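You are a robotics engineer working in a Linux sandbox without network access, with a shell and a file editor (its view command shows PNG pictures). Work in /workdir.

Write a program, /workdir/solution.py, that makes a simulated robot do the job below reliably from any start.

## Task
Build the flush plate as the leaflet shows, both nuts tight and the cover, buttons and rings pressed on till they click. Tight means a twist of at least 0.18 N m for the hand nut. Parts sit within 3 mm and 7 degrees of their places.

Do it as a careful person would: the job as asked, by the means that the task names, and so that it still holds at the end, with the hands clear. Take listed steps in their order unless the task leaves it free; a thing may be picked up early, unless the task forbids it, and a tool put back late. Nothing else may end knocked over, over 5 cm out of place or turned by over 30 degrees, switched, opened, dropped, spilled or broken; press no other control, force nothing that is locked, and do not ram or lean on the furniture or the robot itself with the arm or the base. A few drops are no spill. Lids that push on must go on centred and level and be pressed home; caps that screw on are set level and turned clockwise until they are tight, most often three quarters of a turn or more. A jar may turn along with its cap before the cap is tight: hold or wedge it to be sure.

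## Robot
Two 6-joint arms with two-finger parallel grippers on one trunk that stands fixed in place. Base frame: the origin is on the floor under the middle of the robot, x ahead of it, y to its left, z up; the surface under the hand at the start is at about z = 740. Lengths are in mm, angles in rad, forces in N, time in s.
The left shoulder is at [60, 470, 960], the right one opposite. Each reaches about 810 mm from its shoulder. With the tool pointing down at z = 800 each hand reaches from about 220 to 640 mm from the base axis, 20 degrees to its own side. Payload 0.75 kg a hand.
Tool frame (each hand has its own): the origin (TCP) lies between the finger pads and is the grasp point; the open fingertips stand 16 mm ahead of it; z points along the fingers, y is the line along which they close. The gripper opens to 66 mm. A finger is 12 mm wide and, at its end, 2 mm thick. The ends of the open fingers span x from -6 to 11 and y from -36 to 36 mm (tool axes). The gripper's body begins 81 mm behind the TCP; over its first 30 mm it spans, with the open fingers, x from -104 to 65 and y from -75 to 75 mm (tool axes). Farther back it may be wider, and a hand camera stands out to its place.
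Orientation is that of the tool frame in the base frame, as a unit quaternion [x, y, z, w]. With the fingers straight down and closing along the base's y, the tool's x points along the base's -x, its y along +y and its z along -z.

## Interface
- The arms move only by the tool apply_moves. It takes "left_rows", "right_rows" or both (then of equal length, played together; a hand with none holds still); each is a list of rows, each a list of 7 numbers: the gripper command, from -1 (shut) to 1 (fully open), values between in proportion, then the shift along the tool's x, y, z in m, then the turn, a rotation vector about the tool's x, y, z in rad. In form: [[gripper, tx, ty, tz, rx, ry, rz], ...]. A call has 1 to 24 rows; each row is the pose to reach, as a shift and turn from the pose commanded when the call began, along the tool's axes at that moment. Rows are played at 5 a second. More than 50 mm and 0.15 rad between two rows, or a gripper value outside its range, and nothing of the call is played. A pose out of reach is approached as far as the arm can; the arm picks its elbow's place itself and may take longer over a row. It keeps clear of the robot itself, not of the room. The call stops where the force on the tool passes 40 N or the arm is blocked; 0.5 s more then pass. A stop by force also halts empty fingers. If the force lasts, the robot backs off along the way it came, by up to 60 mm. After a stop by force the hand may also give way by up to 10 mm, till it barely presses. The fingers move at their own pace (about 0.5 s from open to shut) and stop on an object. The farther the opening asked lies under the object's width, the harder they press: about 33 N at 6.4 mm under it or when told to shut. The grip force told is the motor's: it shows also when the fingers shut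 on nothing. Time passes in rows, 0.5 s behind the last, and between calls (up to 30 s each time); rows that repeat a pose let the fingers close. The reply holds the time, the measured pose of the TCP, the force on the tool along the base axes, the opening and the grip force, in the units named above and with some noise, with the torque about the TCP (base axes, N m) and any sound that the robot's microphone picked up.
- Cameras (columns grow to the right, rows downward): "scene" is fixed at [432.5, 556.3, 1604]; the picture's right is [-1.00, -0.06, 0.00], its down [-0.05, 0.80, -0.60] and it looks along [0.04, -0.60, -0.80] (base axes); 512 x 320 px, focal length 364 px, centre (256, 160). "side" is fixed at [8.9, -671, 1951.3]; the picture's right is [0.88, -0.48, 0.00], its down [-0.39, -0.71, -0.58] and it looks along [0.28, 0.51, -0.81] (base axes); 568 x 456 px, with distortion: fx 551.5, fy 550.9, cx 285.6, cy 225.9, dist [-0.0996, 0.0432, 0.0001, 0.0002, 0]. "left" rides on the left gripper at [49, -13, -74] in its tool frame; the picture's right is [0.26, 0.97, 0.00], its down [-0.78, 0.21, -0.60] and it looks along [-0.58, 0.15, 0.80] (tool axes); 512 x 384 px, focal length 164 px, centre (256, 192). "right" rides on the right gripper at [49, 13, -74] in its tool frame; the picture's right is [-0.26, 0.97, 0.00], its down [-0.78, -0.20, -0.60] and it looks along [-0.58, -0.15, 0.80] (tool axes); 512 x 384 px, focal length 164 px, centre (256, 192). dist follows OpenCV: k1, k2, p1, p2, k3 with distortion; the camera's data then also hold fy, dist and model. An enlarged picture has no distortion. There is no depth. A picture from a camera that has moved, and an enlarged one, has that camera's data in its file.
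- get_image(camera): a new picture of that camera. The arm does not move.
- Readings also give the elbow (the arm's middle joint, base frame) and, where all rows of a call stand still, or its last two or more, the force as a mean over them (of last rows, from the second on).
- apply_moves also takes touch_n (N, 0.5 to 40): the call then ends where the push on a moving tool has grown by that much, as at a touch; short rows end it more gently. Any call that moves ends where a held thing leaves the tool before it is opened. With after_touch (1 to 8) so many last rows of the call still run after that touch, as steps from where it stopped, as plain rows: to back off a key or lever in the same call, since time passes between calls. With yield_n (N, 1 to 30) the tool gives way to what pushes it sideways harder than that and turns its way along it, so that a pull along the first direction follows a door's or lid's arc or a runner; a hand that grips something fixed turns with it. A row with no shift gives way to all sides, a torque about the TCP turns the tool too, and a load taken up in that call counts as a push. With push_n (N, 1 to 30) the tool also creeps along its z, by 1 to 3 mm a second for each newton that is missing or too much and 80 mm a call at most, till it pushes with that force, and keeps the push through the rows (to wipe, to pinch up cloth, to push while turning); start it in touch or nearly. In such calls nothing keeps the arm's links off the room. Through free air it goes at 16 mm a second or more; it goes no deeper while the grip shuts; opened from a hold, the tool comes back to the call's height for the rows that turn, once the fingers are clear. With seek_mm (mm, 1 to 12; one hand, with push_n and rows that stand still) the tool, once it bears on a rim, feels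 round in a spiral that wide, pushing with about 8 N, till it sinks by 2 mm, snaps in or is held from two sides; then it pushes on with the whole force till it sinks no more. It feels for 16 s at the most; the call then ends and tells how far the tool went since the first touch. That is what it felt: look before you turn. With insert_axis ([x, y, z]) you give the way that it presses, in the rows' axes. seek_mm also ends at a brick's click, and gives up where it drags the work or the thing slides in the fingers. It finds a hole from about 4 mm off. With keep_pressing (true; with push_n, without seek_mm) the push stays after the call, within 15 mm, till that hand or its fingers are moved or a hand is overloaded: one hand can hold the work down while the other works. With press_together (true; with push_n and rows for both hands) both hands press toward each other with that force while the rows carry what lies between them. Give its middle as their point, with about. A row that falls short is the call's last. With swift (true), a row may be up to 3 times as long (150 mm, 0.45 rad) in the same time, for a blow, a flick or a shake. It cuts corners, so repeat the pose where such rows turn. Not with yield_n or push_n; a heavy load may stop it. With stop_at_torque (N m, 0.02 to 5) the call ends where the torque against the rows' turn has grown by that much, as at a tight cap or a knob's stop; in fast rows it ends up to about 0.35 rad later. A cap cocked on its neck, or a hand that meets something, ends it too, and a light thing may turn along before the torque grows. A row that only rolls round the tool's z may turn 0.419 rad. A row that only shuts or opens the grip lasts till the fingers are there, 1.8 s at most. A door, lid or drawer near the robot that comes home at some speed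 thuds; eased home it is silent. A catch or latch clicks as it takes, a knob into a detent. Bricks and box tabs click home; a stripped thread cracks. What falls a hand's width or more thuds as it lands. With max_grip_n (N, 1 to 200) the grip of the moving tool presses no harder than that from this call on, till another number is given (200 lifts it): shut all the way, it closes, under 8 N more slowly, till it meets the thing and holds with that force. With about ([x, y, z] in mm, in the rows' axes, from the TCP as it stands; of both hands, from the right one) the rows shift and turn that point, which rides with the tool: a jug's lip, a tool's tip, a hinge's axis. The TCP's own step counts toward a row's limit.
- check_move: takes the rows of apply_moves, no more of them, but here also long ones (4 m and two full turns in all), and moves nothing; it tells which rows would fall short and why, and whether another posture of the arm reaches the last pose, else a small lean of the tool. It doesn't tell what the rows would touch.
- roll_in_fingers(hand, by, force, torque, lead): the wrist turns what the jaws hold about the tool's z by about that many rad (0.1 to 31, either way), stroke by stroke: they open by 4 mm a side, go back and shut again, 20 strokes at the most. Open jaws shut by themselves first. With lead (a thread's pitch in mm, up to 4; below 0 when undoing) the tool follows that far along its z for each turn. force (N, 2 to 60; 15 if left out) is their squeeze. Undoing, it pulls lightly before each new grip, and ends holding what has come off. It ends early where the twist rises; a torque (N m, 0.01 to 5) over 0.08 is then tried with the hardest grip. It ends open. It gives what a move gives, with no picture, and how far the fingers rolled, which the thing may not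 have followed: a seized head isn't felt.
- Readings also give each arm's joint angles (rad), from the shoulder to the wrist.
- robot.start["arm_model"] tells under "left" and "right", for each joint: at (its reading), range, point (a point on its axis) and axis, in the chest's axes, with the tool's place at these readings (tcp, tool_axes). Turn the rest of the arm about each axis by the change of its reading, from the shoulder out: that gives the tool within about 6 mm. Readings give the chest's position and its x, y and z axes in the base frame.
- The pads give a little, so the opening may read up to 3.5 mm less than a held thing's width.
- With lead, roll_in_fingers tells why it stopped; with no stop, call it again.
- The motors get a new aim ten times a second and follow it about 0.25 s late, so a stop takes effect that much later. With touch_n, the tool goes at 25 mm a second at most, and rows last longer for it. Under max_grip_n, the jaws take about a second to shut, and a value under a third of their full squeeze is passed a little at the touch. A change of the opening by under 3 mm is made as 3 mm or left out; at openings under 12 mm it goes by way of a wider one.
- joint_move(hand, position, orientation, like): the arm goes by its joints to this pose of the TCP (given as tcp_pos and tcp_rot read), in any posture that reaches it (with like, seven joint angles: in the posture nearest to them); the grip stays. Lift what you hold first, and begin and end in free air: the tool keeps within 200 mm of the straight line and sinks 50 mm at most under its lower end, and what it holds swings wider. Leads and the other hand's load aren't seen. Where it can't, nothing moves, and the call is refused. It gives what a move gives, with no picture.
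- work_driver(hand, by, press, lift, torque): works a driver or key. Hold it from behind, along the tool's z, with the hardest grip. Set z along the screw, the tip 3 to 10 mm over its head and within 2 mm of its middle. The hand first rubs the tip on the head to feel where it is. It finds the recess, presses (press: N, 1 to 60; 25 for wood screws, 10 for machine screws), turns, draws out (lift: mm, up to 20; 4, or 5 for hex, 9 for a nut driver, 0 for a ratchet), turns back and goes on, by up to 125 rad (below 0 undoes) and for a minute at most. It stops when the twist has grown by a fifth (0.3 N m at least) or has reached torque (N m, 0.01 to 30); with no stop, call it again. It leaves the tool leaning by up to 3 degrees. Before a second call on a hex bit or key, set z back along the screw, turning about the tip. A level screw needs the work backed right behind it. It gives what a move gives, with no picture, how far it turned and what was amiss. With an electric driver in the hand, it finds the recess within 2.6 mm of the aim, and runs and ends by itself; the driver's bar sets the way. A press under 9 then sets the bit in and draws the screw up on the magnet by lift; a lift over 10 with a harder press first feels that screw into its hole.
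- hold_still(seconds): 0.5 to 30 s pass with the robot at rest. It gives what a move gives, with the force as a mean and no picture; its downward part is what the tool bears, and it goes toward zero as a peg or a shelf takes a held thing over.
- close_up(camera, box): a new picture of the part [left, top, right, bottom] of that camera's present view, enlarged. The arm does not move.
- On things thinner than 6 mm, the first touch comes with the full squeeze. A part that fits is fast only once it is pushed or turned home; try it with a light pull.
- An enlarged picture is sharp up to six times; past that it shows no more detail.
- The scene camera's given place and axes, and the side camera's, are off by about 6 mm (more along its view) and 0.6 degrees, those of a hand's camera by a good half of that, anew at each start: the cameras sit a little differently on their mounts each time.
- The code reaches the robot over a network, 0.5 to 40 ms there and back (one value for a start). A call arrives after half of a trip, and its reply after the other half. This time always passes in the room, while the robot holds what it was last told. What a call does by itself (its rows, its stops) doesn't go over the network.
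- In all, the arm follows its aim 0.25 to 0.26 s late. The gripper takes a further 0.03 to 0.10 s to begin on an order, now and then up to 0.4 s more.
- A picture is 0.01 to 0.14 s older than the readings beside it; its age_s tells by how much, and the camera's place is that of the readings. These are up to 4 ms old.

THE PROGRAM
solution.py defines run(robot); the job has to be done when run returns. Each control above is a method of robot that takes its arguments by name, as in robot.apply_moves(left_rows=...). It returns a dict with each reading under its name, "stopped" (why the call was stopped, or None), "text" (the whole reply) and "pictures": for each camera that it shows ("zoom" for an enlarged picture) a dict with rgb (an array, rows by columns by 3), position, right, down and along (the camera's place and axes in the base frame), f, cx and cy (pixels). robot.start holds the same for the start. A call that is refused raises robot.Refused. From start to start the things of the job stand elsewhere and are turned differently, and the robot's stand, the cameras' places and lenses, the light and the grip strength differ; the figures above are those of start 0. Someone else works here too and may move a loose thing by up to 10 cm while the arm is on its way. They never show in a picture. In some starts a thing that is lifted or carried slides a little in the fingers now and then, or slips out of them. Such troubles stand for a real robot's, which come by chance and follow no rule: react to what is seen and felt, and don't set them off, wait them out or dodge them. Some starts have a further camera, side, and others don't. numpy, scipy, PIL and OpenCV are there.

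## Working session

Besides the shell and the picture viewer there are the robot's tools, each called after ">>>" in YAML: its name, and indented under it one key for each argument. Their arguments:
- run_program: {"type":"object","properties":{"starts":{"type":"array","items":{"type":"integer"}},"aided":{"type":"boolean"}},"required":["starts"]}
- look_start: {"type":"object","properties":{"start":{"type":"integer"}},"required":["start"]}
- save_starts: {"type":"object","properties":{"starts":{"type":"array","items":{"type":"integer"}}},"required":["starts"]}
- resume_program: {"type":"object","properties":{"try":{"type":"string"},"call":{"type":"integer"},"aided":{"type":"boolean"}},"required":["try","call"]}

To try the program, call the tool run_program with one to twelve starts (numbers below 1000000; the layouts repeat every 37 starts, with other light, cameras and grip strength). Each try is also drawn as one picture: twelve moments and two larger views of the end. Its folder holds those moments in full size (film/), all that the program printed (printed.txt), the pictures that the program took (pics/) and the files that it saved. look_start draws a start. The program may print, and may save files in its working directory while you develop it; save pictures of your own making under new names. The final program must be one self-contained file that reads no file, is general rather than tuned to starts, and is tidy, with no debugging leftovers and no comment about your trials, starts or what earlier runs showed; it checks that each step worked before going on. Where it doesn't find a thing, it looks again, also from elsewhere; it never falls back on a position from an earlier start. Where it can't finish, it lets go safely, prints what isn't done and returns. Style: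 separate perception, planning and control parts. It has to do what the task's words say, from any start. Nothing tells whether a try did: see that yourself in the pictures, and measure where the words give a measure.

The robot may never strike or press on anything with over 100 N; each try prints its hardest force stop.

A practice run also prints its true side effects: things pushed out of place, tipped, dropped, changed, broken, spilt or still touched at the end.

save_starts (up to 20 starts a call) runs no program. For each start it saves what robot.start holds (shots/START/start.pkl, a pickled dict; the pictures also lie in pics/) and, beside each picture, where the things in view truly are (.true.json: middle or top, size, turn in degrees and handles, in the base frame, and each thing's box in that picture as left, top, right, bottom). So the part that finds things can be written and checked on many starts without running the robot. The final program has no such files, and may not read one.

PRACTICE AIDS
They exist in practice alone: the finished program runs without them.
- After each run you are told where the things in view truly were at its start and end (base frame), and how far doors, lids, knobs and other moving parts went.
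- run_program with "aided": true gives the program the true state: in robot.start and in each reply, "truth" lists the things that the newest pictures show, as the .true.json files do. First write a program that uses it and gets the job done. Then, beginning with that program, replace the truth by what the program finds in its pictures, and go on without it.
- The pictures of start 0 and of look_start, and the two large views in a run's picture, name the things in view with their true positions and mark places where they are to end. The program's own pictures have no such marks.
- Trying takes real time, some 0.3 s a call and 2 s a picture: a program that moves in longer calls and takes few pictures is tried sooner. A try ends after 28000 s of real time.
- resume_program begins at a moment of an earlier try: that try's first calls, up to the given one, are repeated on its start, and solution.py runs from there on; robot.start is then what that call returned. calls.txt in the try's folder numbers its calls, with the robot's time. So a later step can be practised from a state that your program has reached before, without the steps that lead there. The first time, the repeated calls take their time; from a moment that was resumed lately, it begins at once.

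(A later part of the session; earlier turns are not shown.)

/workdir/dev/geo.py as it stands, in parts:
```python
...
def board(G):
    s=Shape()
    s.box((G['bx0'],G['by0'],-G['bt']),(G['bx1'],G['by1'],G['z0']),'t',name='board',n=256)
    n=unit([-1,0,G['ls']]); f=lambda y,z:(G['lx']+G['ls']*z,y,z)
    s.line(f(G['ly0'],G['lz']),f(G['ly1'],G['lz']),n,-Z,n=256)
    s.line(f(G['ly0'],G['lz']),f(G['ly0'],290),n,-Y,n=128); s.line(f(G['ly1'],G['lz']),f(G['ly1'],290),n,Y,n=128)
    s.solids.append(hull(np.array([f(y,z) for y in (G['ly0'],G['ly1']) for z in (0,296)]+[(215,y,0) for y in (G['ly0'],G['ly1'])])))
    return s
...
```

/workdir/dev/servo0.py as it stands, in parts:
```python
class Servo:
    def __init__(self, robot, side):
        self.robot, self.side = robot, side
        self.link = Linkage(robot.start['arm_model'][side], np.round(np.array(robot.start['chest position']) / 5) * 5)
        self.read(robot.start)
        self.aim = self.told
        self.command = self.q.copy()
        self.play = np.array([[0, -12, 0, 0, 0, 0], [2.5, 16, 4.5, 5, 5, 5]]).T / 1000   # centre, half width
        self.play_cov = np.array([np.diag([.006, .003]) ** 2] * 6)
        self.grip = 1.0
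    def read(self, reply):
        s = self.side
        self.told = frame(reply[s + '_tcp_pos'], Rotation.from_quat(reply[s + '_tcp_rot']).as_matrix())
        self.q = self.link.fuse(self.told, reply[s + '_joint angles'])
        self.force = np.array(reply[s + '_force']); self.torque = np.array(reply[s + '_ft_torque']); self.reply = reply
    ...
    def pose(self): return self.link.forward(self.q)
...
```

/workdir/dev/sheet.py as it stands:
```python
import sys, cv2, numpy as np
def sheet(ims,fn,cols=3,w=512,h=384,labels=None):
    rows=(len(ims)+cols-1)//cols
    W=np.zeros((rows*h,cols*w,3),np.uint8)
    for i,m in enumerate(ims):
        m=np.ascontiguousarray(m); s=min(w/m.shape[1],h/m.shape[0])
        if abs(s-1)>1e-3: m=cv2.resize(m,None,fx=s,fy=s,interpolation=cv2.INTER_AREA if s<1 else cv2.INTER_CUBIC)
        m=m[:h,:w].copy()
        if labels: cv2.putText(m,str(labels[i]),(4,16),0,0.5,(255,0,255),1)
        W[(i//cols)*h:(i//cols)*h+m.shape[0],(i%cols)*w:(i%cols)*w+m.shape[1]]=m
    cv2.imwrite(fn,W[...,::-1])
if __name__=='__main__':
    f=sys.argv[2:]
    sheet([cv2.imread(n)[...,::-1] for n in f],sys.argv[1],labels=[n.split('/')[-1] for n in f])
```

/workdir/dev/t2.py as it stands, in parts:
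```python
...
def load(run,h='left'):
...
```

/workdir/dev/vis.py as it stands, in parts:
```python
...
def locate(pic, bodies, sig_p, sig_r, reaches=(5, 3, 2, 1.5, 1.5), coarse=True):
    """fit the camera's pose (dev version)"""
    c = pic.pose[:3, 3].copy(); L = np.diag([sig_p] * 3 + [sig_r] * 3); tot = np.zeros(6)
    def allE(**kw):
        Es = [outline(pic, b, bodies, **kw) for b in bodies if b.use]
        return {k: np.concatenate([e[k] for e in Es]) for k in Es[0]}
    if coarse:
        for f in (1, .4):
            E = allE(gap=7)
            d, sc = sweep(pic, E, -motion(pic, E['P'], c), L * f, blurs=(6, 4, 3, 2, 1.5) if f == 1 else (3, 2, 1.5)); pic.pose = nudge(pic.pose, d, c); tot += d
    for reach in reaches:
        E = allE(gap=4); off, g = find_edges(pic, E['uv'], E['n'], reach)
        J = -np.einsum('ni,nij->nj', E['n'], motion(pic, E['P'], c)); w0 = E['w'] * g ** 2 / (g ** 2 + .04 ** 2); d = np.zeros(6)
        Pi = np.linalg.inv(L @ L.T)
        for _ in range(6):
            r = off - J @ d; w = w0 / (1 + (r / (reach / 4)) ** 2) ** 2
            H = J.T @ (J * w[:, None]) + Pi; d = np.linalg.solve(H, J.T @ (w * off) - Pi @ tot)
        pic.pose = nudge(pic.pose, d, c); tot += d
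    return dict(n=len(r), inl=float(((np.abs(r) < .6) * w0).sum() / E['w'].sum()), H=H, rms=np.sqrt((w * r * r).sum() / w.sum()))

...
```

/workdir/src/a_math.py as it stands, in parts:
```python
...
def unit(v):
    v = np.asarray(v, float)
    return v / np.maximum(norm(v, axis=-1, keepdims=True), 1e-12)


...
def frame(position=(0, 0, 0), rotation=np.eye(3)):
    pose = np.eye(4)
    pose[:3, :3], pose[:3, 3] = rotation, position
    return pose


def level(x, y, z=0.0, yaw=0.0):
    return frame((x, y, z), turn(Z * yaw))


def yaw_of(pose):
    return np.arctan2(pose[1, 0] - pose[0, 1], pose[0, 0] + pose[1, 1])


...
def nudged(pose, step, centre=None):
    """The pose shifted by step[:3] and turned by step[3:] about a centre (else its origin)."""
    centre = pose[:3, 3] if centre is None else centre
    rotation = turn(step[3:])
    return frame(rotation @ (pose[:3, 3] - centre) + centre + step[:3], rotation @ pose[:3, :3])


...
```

View /tmp/s.png

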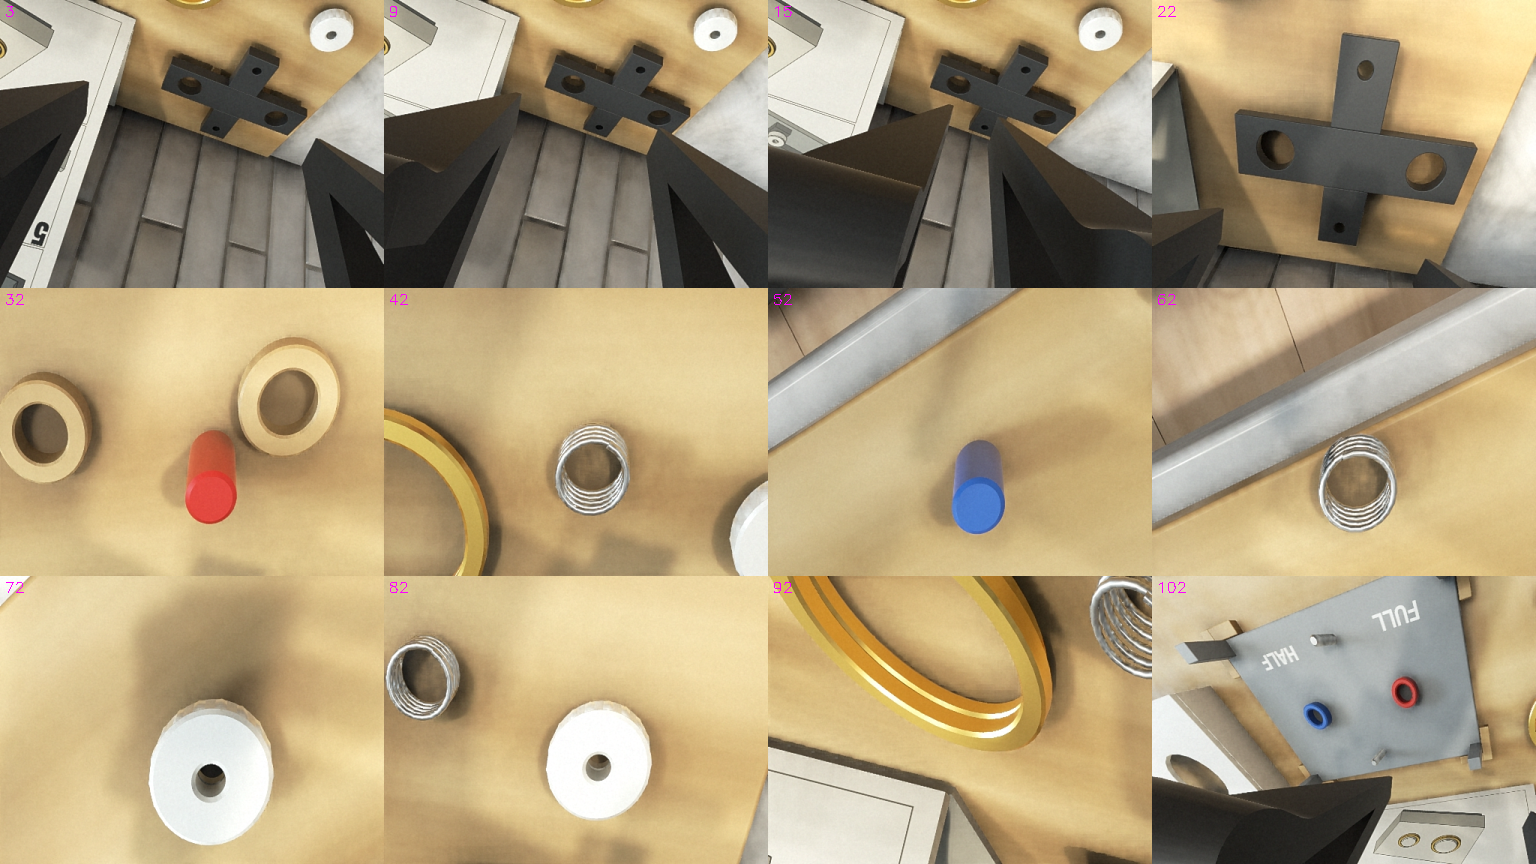

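```bash
cd /workdir; cat > src/b_model.py <<'E'


# ======================================================================================
# Models of the things and of the robot
# ======================================================================================

class Shape:
    """A rigid shape: samples along its edges, for matching pictures, and the solids it fills.

    A sample holds its place, its tangent, the normals of the two faces that meet there, its
    spacing, how well it shows when both faces are seen, and its number along the edge."""

    def __init__(self):
        self.edges, self.walls, self.solids = np.zeros((0, 15)), [], []

    @staticmethod
    def _samples(points, tangent, face_a, face_b, spacing, crease):
        one = np.ones((len(points), 1))
        return np.hstack([points, tangent * one, face_a * one, face_b * one, spacing * one, crease * one,
                          np.arange(len(points))[:, None]])

    def line(self, p, q, face_a, face_b, crease=1.0):
        p, q = np.array(p, float), np.array(q, float)
        count = 8 * int(np.ceil(norm(q - p) / 12))
        points = p + (q - p) * ((np.arange(count) + 0.5) / count)[:, None]
        self.edges = np.vstack([self.edges, self._samples(points, unit(q - p), unit(face_a), unit(face_b),
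                                                          norm(q - p) / count, crease)])
        return self

    def prism(self, corners, bottom, top, which='tsb', crease=1.0):
        """Top, side and bottom edges of an upright prism whose corners run anticlockwise."""
        corners = np.c_[corners, np.zeros(len(corners))]
        for p, q, r in zip(corners, np.roll(corners, -1, 0), np.roll(corners, -2, 0)):
            face = np.cross(q - p, Z)
            if 't' in which:
                self.line(p + Z * top, q + Z * top, face, Z, crease)
            if 'b' in which:
                self.line(p + Z * bottom, q + Z * bottom, face, -Z, crease)
            if 's' in which:
                self.line(q + Z * bottom, q + Z * top, face, np.cross(r - q, Z), crease)
        return self

    def box(self, low, high, which='', holes=()):
        """A solid box with upright holes (x, y, radius), and those of its edges that are named."""
        (x0, y0, z0), (x1, y1, z1) = low, high = np.sort([low, high], axis=0)
        self.solids.append((np.vstack([np.eye(3), -np.eye(3)]), np.r_[high, -low], None, holes))
        return self.prism([(x0, y0), (x1, y0), (x1, y1), (x0, y1)], z0, z1, which)

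    def hull(self, points):
        planes = np.unique(np.round(ConvexHull(points).equations, 6), axis=0)
        self.solids.append((planes[:, :3], -planes[:, 3], None, ()))
        return self

    def tube(self, bore, radius, bottom, top, at=(0, 0)):
        self.solids.append((np.array([Z, -Z]), np.array([top, -bottom]), (*at, radius), [(*at, bore)] * bool(bore)))
        return self

    def lathe(self, profile, at=(0, 0), crease=0.5):
        """Edges of a turned profile of (radius, z) points that has the material on its left."""
        profile = np.array(profile, float)
        way = unit(np.diff(profile, axis=0))
        for (radius, z), before, after in zip(profile[1:], way, way[1:]):
            count = int(max(32, 2 ** np.ceil(np.log2(8 * radius))))
            angle = np.arange(count) * 2 * np.pi / count
            out = np.c_[np.cos(angle), np.sin(angle), 0 * angle]
            faces = [out * w[1] - Z * w[0] for w in (before, after)]
            self.edges = np.vstack([self.edges, self._samples(out * radius + (*at, z), np.cross(Z, out), *faces,
                                                              2 * np.pi * radius / count, crease)])
        self.walls += [(np.array([*at, 0.0]), p[0], p[1], q[1]) for p, q, w in zip(profile, profile[1:], way)
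                       if w[1] > 0.98 and q[1] - p[1] > 2]
        return self

    def samples(self, eye):
        """The edge samples, with the outlines that round walls have as seen from a point."""
        rows = [self.edges]
        for axis, radius, bottom, top in self.walls:
            toward = (eye - axis) * (1, 1, 0)
            if norm(toward) < 1.2 * radius:
                continue
            cosine, toward = radius / norm(toward), unit(toward)
            for side in (-1, 1):
                out = toward * cosine + np.cross(Z, toward) * side * np.sqrt(1 - cosine ** 2)
                heights = bottom + (top - bottom) * (np.arange(16)[:, None] + 0.5) / 16
                rows.append(self._samples(axis + out * radius + Z * heights, Z, out + 0.2 * toward,
                                          out - 0.2 * toward, (top - bottom) / 16, 1))
        return np.vstack(rows)

    def first_hit(self, origin, rays, graze=0.0):
        """How far unit rays run till they enter a solid and stay in it for more than a graze."""
        def through_circle(x, y, radius):
            offset, flat = origin[:2] - (x, y), rays[:, :2]
            a, b = (flat ** 2).sum(1) + 1e-12, flat @ offset
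            square = b * b - a * (offset @ offset - radius ** 2)
            half = np.sqrt(np.maximum(square, 0))
            return np.where(square > 0, (-b - half) / a, np.inf), np.where(square > 0, (half - b) / a, -np.inf)

        nearest = np.full(len(rays), np.inf)
        for normals, levels, circle, holes in self.solids:
            slope = normals @ rays.T
            slope[np.abs(slope) < 1e-9] = 1e-9
            cross = (levels - normals @ origin)[:, None] / slope
            enter, leave = np.where(slope < 0, cross, -np.inf).max(0), np.where(slope > 0, cross, np.inf).min(0)
            if circle:
                a, b = through_circle(*circle)
                enter, leave = np.maximum(enter, a), np.minimum(leave, b)
            for hole in holes:
                a, b = through_circle(*hole)
                enter = np.where((a <= enter + graze) & (b > enter), b, enter)
            nearest = np.where((leave > enter + graze) & (enter > 0), np.minimum(nearest, enter), nearest)
        return nearest

    def distance(self, points):
        """A lower bound on the distance of points from the solids; negative inside."""
        nearest = np.full(len(points), np.inf)
        for normals, levels, circle, holes in self.solids:
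            away = (normals @ points.T - levels[:, None]).max(0)
            if circle:
                away = np.maximum(away, np.hypot(*(points[:, :2] - circle[:2]).T) - circle[2])
            for x, y, radius in holes:
                away = np.maximum(away, radius - np.hypot(*(points[:, :2] - (x, y)).T))
            nearest = np.minimum(nearest, away)
        return nearest


class Body:
    def __init__(self, shape, pose=None):
        self.shape, self.pose = shape, np.eye(4) if pose is None else pose


# The back plate and what goes on it. Heights count from the board.
PLATE_TOP, POST_TOP, SOCKET_TOP, STUD_TOP = 7.0, 41.0, 17.0, 33.0
PITCH = 42.0  # studs (along x), sockets and cover holes (along y) lie this far from the middle
COUNTER = -9.0
BOARD = np.array([[-160.0, -340.0], [220.0, 340.0]])


def plate_shape():
    shape = Shape().box((-61, -94, 0), (61, 94, PLATE_TOP), 't')
    for a in (-1, 1):
        for b in (-1, 1):
            shape.box((a * 51, b * 84, PLATE_TOP), (a * 61, b * 94, POST_TOP), 'ts')
        shape.lathe([(15, PLATE_TOP), (10, PLATE_TOP), (10, SOCKET_TOP - 0.7), (9.3, SOCKET_TOP), (7, SOCKET_TOP),
                     (6.3, SOCKET_TOP - 0.7), (6.3, PLATE_TOP)], (0, a * PITCH))
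        shape.tube(6.3, 10, PLATE_TOP, SOCKET_TOP, (0, a * PITCH))
        shape.lathe([(3, PLATE_TOP), (3, STUD_TOP), (0, STUD_TOP)], (a * PITCH, 0))
        shape.tube(0, 3, PLATE_TOP, STUD_TOP, (a * PITCH, 0))
    return shape


def board_shape():
    """The board with the leaflet that leans on it."""
    shape = Shape().box((*BOARD[0], COUNTER), (*BOARD[1], 0), 't')
    low, high = [[np.array([103.3 + 0.26 * z, y, z]) for y in (-280, 140)] for z in (2, 296)]
    face = (-1, 0, 0.26)
    shape.line(*low, face, -Z).line(low[0], high[0], face, -Y).line(low[1], high[1], face, Y)
    return shape.hull(low + high + [(215, y, 0) for y in (-280, 140)])


def brace_shape():
    half = [(54, -13), (54, 13), (16, 13), (16, 64), (-16, 64), (-16, 13)]
    shape = Shape().prism(half + [(-x, -y) for x, y in half], 0, 10, crease=0.5)
    wide, narrow = [(0, a * PITCH, 10.5) for a in (-1, 1)], [(a * PITCH, 0, 3.5) for a in (-1, 1)]
    for x, y, radius in wide + narrow:
        shape.lathe([(radius + 2, 10), (radius, 10), (radius, 0), (radius + 2, 0)], (x, y), 0.7)
    return shape.box((-16, -64, 0), (16, 64, 10), holes=wide).box((-54, -13, 0), (54, 13, 10), holes=narrow)


COVER_HOLES = [(0, PITCH, 27.0), (0, -PITCH, 21.0)]


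def cover_shape():
    shape = Shape().prism([(-65, -98), (65, -98), (65, 98), (-65, 98)], 0, 37)
    for x, y, radius in COVER_HOLES:
        shape.lathe([(radius + 5, 37), (radius, 37), (radius, 33), (radius + 5, 33)], (x, y), 1)
    for a in (-1, 1):
        shape.box((a * 62, -98, 0), (a * 65, 98, 37)).box((-65, a * 95, 0), (65, a * 98, 37))
    return shape.box((-65, -98, 33), (65, 98, 37), holes=COVER_HOLES)


def rod_shape():
    return Shape().lathe([(0, 0), (5, 0), (6, 1), (6, 33), (5, 34), (0, 34)]).tube(0, 6, 0, 34)


def spring_shape():
    return Shape().lathe([(7.4, 7), (7.4, 0), (9, 0), (9, 14), (7.4, 14), (7.4, 7)], crease=0).tube(7.4, 9, 0, 14)


def nut_shape():
    shape = Shape().lathe([(0, 0), (8, 0), (8, 6), (12.3, 6), (13.3, 7), (13.3, 16), (12.3, 17), (4.2, 17),
                           (3.3, 16), (3.3, 0)])
    return shape.tube(3.3, 13.3, 6, 17).tube(3.3, 8, 0, 6)


def button_shape(radius):
    shape = Shape().lathe([(0, 0), (10, 0), (10, 10), (radius - 1, 10), (radius, 11), (radius, 23),
                           (radius - 1, 24), (0, 24)])
    return shape.tube(0, radius, 10, 24).tube(0, 10, 0, 10)


def ring_shape(radius):
    bore, spigot = radius - 5, radius - 2.4
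    shape = Shape().lathe([(bore, 5), (bore, 0), (spigot, 0), (spigot, 5), (radius, 5), (radius, 10),
                           (radius - 1, 11), (bore + 1, 11), (bore, 10), (bore, 5)])
    return shape.tube(bore, radius, 5, 11).tube(bore, spigot, 0, 5)


def finger_corners(gap, side):
    """Corners of a finger's cross-sections, from its tip to its root, in the tool frame."""
    sections = [(16, -2.4, 7.6, -0.1, 1.7), (-24, -16.6, 15.5, 3.95, 20), (-48, -25, 27, 5, 36), (-85, -30, 27, 5, 36)]
    return np.array([[(x, side * (gap / 2 + y), z) for x, y in ((x1, y0), (x1, y1), (x0, y1), (x0, y0))]
                     for z, x0, x1, y0, y1 in sections])


def fingers_shape(gap):
    shape = Shape()
    for side in (-1, 1):
        corners = finger_corners(gap, side)
        tip, base = corners[:2]
        faces = np.cross(np.roll(tip, -1, 0) - tip, base - tip)
        faces *= np.sign(((tip - corners[:2].mean((0, 1))) * faces).sum(1))[:, None]
        for k in range(4):
            shape.line(tip[k], tip[(k + 1) % 4], faces[k], Z, 0.5).line(tip[k], base[k], faces[k - 1], faces[k], 0.5)
        shape.hull(corners[:2].reshape(-1, 3)).hull(corners[1:].reshape(-1, 3))
    return shape
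E
cat > src/d_see.py <<'E'


# ======================================================================================
# Perception
# ======================================================================================

class Picture:
    """A picture with its pinhole camera. `told` is the camera's pose as the robot gives it."""

    def __init__(self, data):
        left, _, right = np.linalg.svd(np.transpose([data['right'], data['down'], data['along']]))
        self.told = frame(data['position'], left @ right)
        self.pose = self.told
        self.rgb = data['rgb'].astype(np.float32)
        self.focal, self.centre = data['f'], np.array([data['cx'], data['cy']]) - 0.5
        self.size = np.array(self.rgb.shape[1::-1])
        self._edge_maps = {}

    def project(self, points):
        """Pixels and depths of points."""
        local = put(inv(self.pose), points)
        return local[..., :2] / np.maximum(local[..., 2:], 1e-3) * self.focal + self.centre, local[..., 2]

    def inside(self, pixels, margin=3):
        return ((pixels > margin) & (pixels < self.size - 1 - margin)).all(-1)

    def flow(self, points, centre):
        """How the pixels of points move per step of those points about a centre."""
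        axes, local = self.pose[:3, :3].T, put(inv(self.pose), points)
        shift = (axes[:2] - (local[:, :2] / local[:, 2:])[:, :, None] * axes[2]) * (self.focal / local[:, 2, None, None])
        return np.concatenate([shift, np.cross((points - centre)[:, None], shift)], 2)

    def edge_map(self, blur):
        """Edge strength, levelled out, as a vector of twice the edge normal's angle."""
        if blur not in self._edge_maps:
            scale = max(0.8, blur / 3)
            smooth = cv2.GaussianBlur(np.log(self.rgb + 24), (0, 0), scale)
            across, down = cv2.Sobel(smooth, cv2.CV_32F, 1, 0) / 8, cv2.Sobel(smooth, cv2.CV_32F, 0, 1) / 8
            xx, yy, xy = [(a * b) @ np.ones(3, np.float32) for a, b in ((across, across), (down, down), (across, down))]
            levelled = np.dstack([xx - yy, 2 * xy]) / (xx + yy + (0.06 / scale) ** 2)[..., None]
            self._edge_maps[blur] = cv2.GaussianBlur(levelled, (0, 0), blur * 0.7)
        return self._edge_maps[blur]

    def find_edges(self, pixels, normals, reach):
        """Offset along its normal of the best edge near each pixel, and trust in it (0 to 1)."""
        half = int(np.ceil(2 * (reach + 3)))
        offsets = np.arange(-half, half + 1) * 0.5
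        line, along = pixels[:, None] + offsets[:, None] * normals[:, None], normals[:, None, ::-1] * (-1, 1)
        profile = np.mean([lookup(self.rgb, line + k * along, cv2.BORDER_REPLICATE) for k in range(-2, 3)], axis=0)
        slope = 2 * norm(gaussian_filter1d(profile, 1.4, axis=1, order=1), axis=2) / (profile.mean((1, 2))[:, None] + 30)
        before, here, after = slope[:, :-2], slope[:, 1:-1], slope[:, 2:]
        offsets = offsets[1:-1]
        merit = np.sqrt(here) * np.exp(-0.7 * (offsets / reach) ** 2) * ((here >= before) & (here > after)
                                                                         & (np.abs(offsets) <= reach))
        best = np.arange(len(pixels)), merit.argmax(1)
        before, here, after, found = before[best], here[best], after[best], merit[best] > 0
        fine = 0.25 * (before - after) / np.minimum(before - 2 * here + after, -1e-9)
        return (offsets[best[1]] + fine) * found, found * here ** 2 / (here ** 2 + 0.04 ** 2)


def lookup(image, pixels, border=cv2.BORDER_CONSTANT):
    """Interpolated values of an image at a two-dimensional array of pixels."""
    return cv2.remap(image, np.asarray(pixels, np.float32), None, cv2.INTER_LINEAR, borderMode=border)


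def in_sight(eye, points, bodies, own=None):
    """Which points no body hides. The points may lie on the surface of the body `own`."""
    rays, free = unit(points - eye), np.ones(len(points), bool)
    for body in bodies:
        back = inv(body.pose)
        hit = body.shape.first_hit(put(back, eye), rays @ back[:3, :3].T, 1.2 if body is own else 0)
        free &= hit > norm(points - eye, axis=1) - 1.5
    return free


class Outline:
    """The samples of some bodies' edges that a picture should show, about `spacing` pixels apart."""

    def __init__(self, picture, bodies, screens=(), spacing=4.0):
        eye, parts = picture.pose[:3, 3], []
        for body in bodies:
            local_eye = put(inv(body.pose), eye)
            samples = body.shape.samples(local_eye)
            a, b = [((local_eye - samples[:, :3]) * samples[:, k:k + 3]).sum(1) > 0 for k in (6, 9)]
            weights = np.where(a & b, samples[:, 13], a | b)
            points = put(body.pose, samples[:, :3])
            pixels, depth = picture.project(points)
            tangent = (picture.project(points + 0.01 * samples[:, 3:6] @ body.pose[:3, :3].T)[0] - pixels) * 100
            length = norm(tangent, axis=1) + 1e-9
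            every = 2 ** np.clip(np.round(np.log2(spacing / (length * samples[:, 12]))), 0, 8)
            keep = np.flatnonzero((weights > 0) & (depth > 15) & picture.inside(pixels)
                                  & (samples[:, 14] % every == every // 2) & (length * depth > 0.25 * picture.focal))
            if len(keep):
                keep = keep[in_sight(eye, points[keep], [*bodies, *screens], body)]
            parts.append((points[keep], pixels[keep], unit(tangent[keep, ::-1] * (1, -1)), weights[keep],
                          picture.focal / depth[keep]))
        self.picture = picture
        self.points, self.pixels, self.normals, self.weights, self.scale = map(np.concatenate, zip(*parts))

    def agreement(self, pixels, blur):
        """For each set of pixels (sets x samples x 2), the sum of the edges that fit the samples."""
        x, y = self.normals.T
        wanted = (np.c_[x * x - y * y, 2 * x * y] * self.weights[:, None]).astype(np.float32).ravel()
        return np.concatenate([lookup(self.picture.edge_map(blur), some).reshape(len(some), -1) @ wanted
                               for some in np.array_split(pixels, len(pixels) // 2000 + 1)])


class Match:
    """Lays the edges of bodies on those in pictures, by one step of them all about a centre.

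    `cov` is the covariance of that step beforehand. `riders` move along and `screens` stay; both
    only hide edges. Afterwards `step` is the best step, `information` its inverse covariance as
    the pictures alone give it, `share` the part of the visible edges that was found and `count`
    the number of samples."""

    def __init__(self, pictures, bodies, cov, centre, screens=(), riders=()):
        self.pictures, self.bodies, self.riders, self.screens = pictures, bodies, riders, list(screens)
        self.centre, self.cov = np.array(centre, float), cov + np.eye(6) * 1e-12
        self.step, self.information, self.share, self.count = np.zeros(6), np.zeros((6, 6)), 0.0, 0
        for shrink in (1.0, 0.35):
            self._search(np.linalg.cholesky(self.cov) * shrink)
        for width in (10, 6, 4, 4):
            self._refine(width)

    def moved(self, pose):
        return nudged(pose, self.step, self.centre)

    def _outlines(self, spacing):
        bodies, riders = [[Body(b.shape, self.moved(b.pose)) for b in group] for group in (self.bodies, self.riders)]
        outlines = [Outline(picture, bodies, riders + self.screens, spacing) for picture in self.pictures]
        return [(o, o.picture.flow(o.points, self.centre + self.step[:3])) for o in outlines if len(o.points) > 5]

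    def _search(self, root):
        """Random search that narrows down while the edge maps sharpen."""
        views = [(o, (flow @ root).astype(np.float32)) for o, flow in self._outlines(7)]
        sways = [np.sqrt((flow ** 2).sum((1, 2)).mean()) for _, flow in views]
        if not views or max(sways) < 2:
            return
        rng, mean, width, best = np.random.default_rng(0), np.zeros(6), np.eye(6), np.zeros((1, 6))
        for sharpening in (3, 4.5, 6, 9, 13):
            tries = np.vstack([best, mean + rng.standard_normal((1000, 6)) @ width.T]).astype(np.float32)
            score = 0
            for (outline, flow), sway in zip(views, sways):
                blur = 1.5 * 2 ** (np.clip(np.round(2 * np.log2(sway / sharpening / 1.5)), 0, 5) / 2)
                pixels = (tries @ flow.reshape(-1, 6).T).reshape(len(tries), -1, 2) + outline.pixels.astype(np.float32)
                score = score + outline.agreement(pixels, blur)
            best = tries[np.argsort(0.004 * abs(score.max()) * (tries ** 2).sum(1) - score)[:30]]
            mean, width = best[:10].mean(0), np.linalg.cholesky(np.cov(best.T) * 1.2 + 1e-4 * np.eye(6))
        self.step = self.step + root @ best[0]

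    def _refine(self, width):
        """Robust least squares on the nearest edges, within `width` times their usual misfit."""
        rows = []
        for outline, flow in self._outlines(4):
            usual = np.hypot(0.35, 0.1 * np.median(outline.scale))
            offsets, trust = outline.picture.find_edges(outline.pixels, outline.normals, width * usual)
            rows.append((np.einsum('ni,nij->nj', outline.normals, flow) / usual, offsets / usual, trust, outline.weights))
        if not rows:
            return
        slopes, offsets, trust, weights = map(np.concatenate, zip(*rows))
        prior, change = np.linalg.inv(self.cov), np.zeros(6)
        for _ in range(6):
            misfit = offsets - slopes @ change
            # Neighbouring samples err alike, so each counts for a fifth.
            pull = slopes.T * (0.2 * weights * trust / (1 + (3.5 * misfit / width) ** 2) ** 2)
            change = np.linalg.solve(pull @ slopes + prior, pull @ offsets - prior @ self.step)
        self.step, self.information, self.count = self.step + change, pull @ slopes, len(misfit)
        self.share = ((np.abs(misfit) < 1.7) * trust * weights).sum() / weights.sum()

    @property
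    def cov_after(self):
        return np.linalg.inv(self.information + np.linalg.inv(self.cov))


def board_places(pictures, bodies, height):
    """Likely poses of the work frame in the base frame, the best first, from far pictures."""
    xs, ys, yaws = np.arange(300, 700, 8.0), np.arange(-260, 260, 8.0), np.radians(np.arange(-12, 13, 3))
    places = np.stack(np.meshgrid(xs, ys, [height], indexing='ij'), -1).reshape(-1, 1, 3)
    middle, score = places.mean((0, 1)), np.zeros((len(yaws), len(places)))
    for picture, blur in pictures:
        for k, yaw in enumerate(yaws):
            picture.pose = picture.told
            outline = Outline(picture, [Body(b.shape, level(*middle, yaw) @ b.pose) for b in bodies], spacing=8)
            if len(outline.points):
                score[k] += outline.agreement(picture.project(outline.points - middle + places)[0], blur)
    score = score.reshape(len(yaws), len(xs), len(ys))
    peaks = np.argwhere(score == maximum_filter(score, (5, 7, 7)))
    peaks = peaks[np.argsort(-score[tuple(peaks.T)])]
    return [(level(xs[i], ys[j], height, yaws[k]), score[k, i, j]) for k, i, j in peaks[:5]]
E
cat > dev/load.py <<'E'
import sys,pickle,json,time,glob,os
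sys.path.insert(0,'/workdir/dev')
SRC=sorted(glob.glob('/workdir/src/*.py'))
for _f in SRC: exec(compile(open(_f).read(),_f,'exec'))
from sheet import sheet
np.set_printoptions(precision=2,suppress=True,linewidth=200)
def shot(n):
    s=pickle.load(open('/workdir/shots/%d/start.pkl'%n,'rb')); T=json.load(open('/workdir/shots/%d/pics/000_scene.true.json'%n))['things']
    return s,T
def draw(pic,bodies,screens=(),scale=2,spacing=4,im=None,col=(0,255,0)):
    if im is None: im=cv2.resize(pic.rgb.astype(np.uint8),None,fx=scale,fy=scale,interpolation=cv2.INTER_CUBIC)
    o=Outline(pic,bodies,screens,spacing)
    for p,w in zip(o.pixels,o.weights):
        cv2.circle(im,tuple(int(round(x*16)) for x in ((p+.5)*scale-.5)),int(7*scale),col if w>.9 else (255,0,255),-1,cv2.LINE_AA,4)
    return im
E
cat > dev/t4.py <<'E'
from load import *
B=[Body(plate_shape()),Body(board_shape())]
for n in range(24):
    s,T=shot(n); c=[t for t in T if t['name']=='back plate'][0]['centre']; t=time.time()
    H=board_places([(Picture(s['pictures']['scene']),2.0)],B,749)
    print(n,' | '.join('%4d %4d %3d s%.0f'%(*(h[:2,3]-c[:2]),np.degrees(yaw_of(h)),sc) for h,sc in H[:3]),'%.1fs'%(time.time()-t))
E
cd dev; python3 t4.py
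```

```text
0    4   -1   0 s58 |    4 -105  -3 s37 |   36 -185   6 s27 0.3sTraceback (most recent call last):
  File "/workdir/dev/t4.py", line 4, in <module>
    s,T=shot(n); c=[t for t in T if t['name']=='back plate'][0]['centre']; t=time.time()
                   ~~~~~~~~~~~~~~~~~~~~~~~~~~~~~~~~~~~~~~~~~^^^
IndexError: list index out of range
```

```bash
cd /workdir/dev; python3 - <<'E'
s=open('load.py').read()
s=s.replace("T=json.load(open('/workdir/shots/%d/pics/000_scene.true.json'%n))['things']","T=list({(t['name'],tuple(t['centre'])):t for f in glob.glob('/workdir/shots/%d/pics/*.true.json'%n) for t in json.load(open(f))['things']}.values())")
open('load.py','w').write(s)
E
cat > t4.py <<'E'
from load import *
B=[Body(plate_shape()),Body(board_shape())]
for n in range(24):
    s,T=shot(n); c=[t for t in T if t['name']=='back plate'][0]['centre']; t=time.time()
    o=[]
    for cams in ([('scene',2.)],[('left',6.),('right',6.)]):
        H=board_places([(Picture(s['pictures'][k]),b) for k,b in cams],B,749)
        o.append(' | '.join('%4d %4d %3d s%.0f'%(*(h[:2,3]-c[:2]),np.degrees(yaw_of(h)),sc) for h,sc in H[:2]))
    print(n,'   ||   '.join(o),'%.1fs'%(time.time()-t))
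E
python3 t4.py
```

```text
0    4   -1   0 s58 |    4 -105  -3 s37   ||     -4   -1   0 s71 |  -12  223   3 s56 1.0sTraceback (most recent call last):
  File "/workdir/dev/t4.py", line 4, in <module>
    s,T=shot(n); c=[t for t in T if t['name']=='back plate'][0]['centre']; t=time.time()
                   ~~~~~~~~~~~~~~~~~~~~~~~~~~~~~~~~~~~~~~~~~^^^
IndexError: list index out of range
```

```bash
cd /workdir/dev; cat >> load.py <<'E'
def origin(T):
    return np.array([t for t in T if t['name']=='flush plate board'][0]['centre'])-(30,-10,0)
E
sed -i "s/c=\[t for t in T if t\['name'\]=='back plate'\]\[0\]\['centre'\]/c=origin(T)/" t4.py; python3 t4.py
```

```text
0    4   -1   0 s58 |    4 -105  -3 s37   ||     -4   -1   0 s71 |  -12  223   3 s56 0.9sTraceback (most recent call last):
  File "/workdir/dev/t4.py", line 4, in <module>
    s,T=shot(n); c=origin(T); t=time.time()
                   ~~~~~~^^^
  File "/workdir/dev/load.py", line 17, in origin
    return np.array([t for t in T if t['name']=='flush plate board'][0]['centre'])-(30,-10,0)
                    ~~~~~~~~~~~~~~~~~~~~~~~~~~~~~~~~~~~~~~~~~~~~~~~~^^^
IndexError: list index out of range
```

```bash
cd /workdir; ls shots/1/pics shots/2/pics; python3 - <<'E'
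import json,glob
for f in sorted(glob.glob('/workdir/shots/1/pics/*.true.json')):
    d=json.load(open(f)); print(f,[(t['name'],t['centre']) for t in d['things']][:20], [k for k in d])
E
```

```text
shots/1/pics:
000_left.json
000_left.png
000_left.true.json
000_right.json
000_right.png
000_right.true.json
000_scene.json
000_scene.png
000_scene.true.json
000_side.json
000_side.png
000_side.true.json

shots/2/pics:
000_left.json
000_left.png
000_left.true.json
000_right.json
000_right.png
000_right.true.json
000_scene.json
000_scene.png
000_scene.true.json
000_side.json
000_side.png
000_side.true.json
/workdir/shots/1/pics/000_left.true.json [('cross brace', [607.0, 305.0, 764.0]), ('red push rod', [397.0, 347.0, 766.0]), ('return spring', [402.0, 204.0, 756.0]), ('blue push rod', [328.0, 66.0, 766.0]), ('return spring', [316.0, 132.0, 756.0]), ('hand nut', [322.0, 313.0, 757.0]), ('large flush button', [328.0, -33.0, 761.0]), ('hand nut', [321.0, 227.0, 757.0]), ('small flush button', [374.0, 114.0, 761.0]), ('cover plate', [496.0, -169.0, 767.0]), ('large trim ring', [448.0, 331.0, 754.0]), ('small trim ring', [344.0, -174.0, 754.0]), ('guest soap', [385.0, -330.0, 751.0]), ('lip balm tin', [468.0, -330.0, 750.0]), ('flush plate leaflet', [634.0, -5.0, 897.0]), ('hand lotion', [555.0, -330.0, 776.0])] ['time_s', 'things']
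/workdir/shots/1/pics/000_right.true.json [('cross brace', [607.0, 305.0, 764.0]), ('red push rod', [397.0, 347.0, 766.0]), ('return spring', [402.0, 204.0, 756.0]), ('blue push rod', [328.0, 66.0, 766.0]), ('return spring', [316.0, 132.0, 756.0]), ('hand nut', [322.0, 313.0, 757.0]), ('large flush button', [328.0, -33.0, 761.0]), ('hand nut', [321.0, 227.0, 757.0]), ('small flush button', [374.0, 114.0, 761.0]), ('cover plate', [496.0, -169.0, 767.0]), ('large trim ring', [448.0, 331.0, 754.0]), ('small trim ring', [344.0, -174.0, 754.0]), ('guest soap', [385.0, -330.0, 751.0]), ('lip balm tin', [468.0, -330.0, 750.0]), ('flush plate leaflet', [634.0, -5.0, 897.0]), ('hand lotion', [555.0, -330.0, 776.0])] ['time_s', 'things']
/workdir/shots/1/pics/000_scene.true.json [('cross brace', [607.0, 305.0, 764.0]), ('red push rod', [397.0, 347.0, 766.0]), ('return spring', [402.0, 204.0, 756.0]), ('blue push rod', [328.0, 66.0, 766.0]), ('return spring', [316.0, 132.0, 756.0]), ('hand nut', [322.0, 313.0, 757.0]), ('large flush button', [328.0, -33.0, 761.0]), ('hand nut', [321.0, 227.0, 757.0]), ('small flush button', [374.0, 114.0, 761.0]), ('cover plate', [496.0, -169.0, 767.0]), ('large trim ring', [448.0, 331.0, 754.0]), ('small trim ring', [344.0, -174.0, 754.0]), ('guest soap', [385.0, -330.0, 751.0]), ('lip balm tin', [468.0, -330.0, 750.0]), ('flush plate leaflet', [634.0, -5.0, 897.0]), ('hand lotion', [555.0, -330.0, 776.0])] ['time_s', 'things']
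/workdir/shots/1/pics/000_side.true.json [('cross brace', [607.0, 305.0, 764.0]), ('red push rod', [397.0, 347.0, 766.0]), ('return spring', [402.0, 204.0, 756.0]), ('blue push rod', [328.0, 66.0, 766.0]), ('return spring', [316.0, 132.0, 756.0]), ('hand nut', [322.0, 313.0, 757.0]), ('large flush button', [328.0, -33.0, 761.0]), ('hand nut', [321.0, 227.0, 757.0]), ('small flush button', [374.0, 114.0, 761.0]), ('cover plate', [496.0, -169.0, 767.0]), ('large trim ring', [448.0, 331.0, 754.0]), ('small trim ring', [344.0, -174.0, 754.0]), ('guest soap', [385.0, -330.0, 751.0]), ('lip balm tin', [468.0, -330.0, 750.0]), ('flush plate leaflet', [634.0, -5.0, 897.0]), ('hand lotion', [555.0, -330.0, 776.0])] ['time_s', 'things']
```

```bash
cd /workdir/dev; python3 - <<'E'
s=open('load.py').read()
s=s[:s.index('def origin')]+'''def origin(T):
    for name,d in (('back plate',(0,0)),('flush plate board',(30,-10)),('flush plate leaflet',(162,-70)),('cross brace',(135,240))):
        for t in T:
            if t['name']==name: return np.array([t['centre'][0]-d[0],t['centre'][1]-d[1],749.])
'''
open('load.py','w').write(s)
E
python3 t4.py
```

```text
0    4   -1   0 s58 |    4 -105  -3 s37   ||     -4   -1   0 s71 |  -12  223   3 s56 1.0s
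1   20   -5   0 s34 |   20 -189  -3 s24   ||      4    3  -3 s99 |  108  -29  -3 s70 1.0s
2    6   19   0 s45 |  118   -5   0 s28   ||      6   11  -3 s86 |   -2  -37  -3 s72 1.0s
3   -2   -7   0 s45 |   -2 -119   0 s32   ||    -18    9   6 s70 |  -10 -111   3 s60 0.9s
4   -6   -5   0 s58 |   -6  -53   0 s30   ||     -6 -125   0 s78 |   -6  -13   0 s68 1.0s
5  -12   -5   0 s55 | -164  -21   0 s27   ||     -4    3   0 s84 |    4 -117   0 s71 0.9s
6   12  -19   0 s61 |   60  -19   0 s38   ||      4    5  -3 s84 |   12 -123   3 s61 1.0s
7   16   -9   0 s57 |    8 -113   0 s43   ||    -24   -9  -3 s72 |  -16 -153   0 s49 1.0s
8  -18   -7   0 s50 |  -18  -63   0 s33   ||      6    1   0 s86 |  102  -15  -3 s60 0.9s
9   -4    7   0 s64 | -116  247  -3 s25   ||     -4    7   0 s87 |   -4 -105   0 s62 1.0s
10   -4  -11   0 s71 |   84   77   9 s24   ||     -4   -3  -3 s56 |  108  -59  -3 s48 1.0s
11   -2   -5   0 s51 |   -2  -69   0 s32   ||     22 -125   6 s64 |    6  -13   6 s64 0.9s
12    2   -7   0 s59 |    2   57   0 s27   ||    -14    1   0 s77 |  -14 -111   0 s65 0.9s
13    2   -5   0 s53 |    2  -53  -3 s31   ||    -14    3   3 s77 |  -22 -141  -3 s74 1.0s
14   16  -11   0 s69 |    8  -75   0 s45   ||     -8  -27  -6 s69 |  -16 -107  -3 s60 1.0s
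15  -20  -11   0 s52 |  -36 -259   0 s27   ||      4    5   0 s78 |    4   69   3 s58 1.0s
16    2   -7   0 s50 |    2 -127   0 s35   ||      2  -39  -6 s58 |   18    9   0 s57 0.9s
17   -4   -9   0 s55 |   44  239  -9 s34   ||     12  -17  -3 s66 |   20  -97   3 s65 0.9s
18  -20   -3   3 s29 |  -28  -35   0 s28   ||     12    5   0 s69 |   12  -91   0 s48 1.0s
19   -2   11   0 s37 |   -2 -245   0 s27   ||    -10   11   6 s89 |    6  -93   6 s66 1.0s
20   -6   -7   0 s48 |  106   -7   3 s18   ||      2  -15   0 s72 |   -6  257   0 s60 0.9s
21   -2   -3   0 s63 |  -98   -3   0 s34   ||      6   -3   3 s57 |  118  -99   3 s49 1.0s
22    2   -3   0 s49 |    2  -75   0 s24   ||    -22  -11   0 s84 |  -14 -147   3 s62 1.0s
23   -2   -3   0 s60 |   -2   53   0 s32   ||    -10   -3   0 s66 |  142 -235  12 s55 1.0s
```

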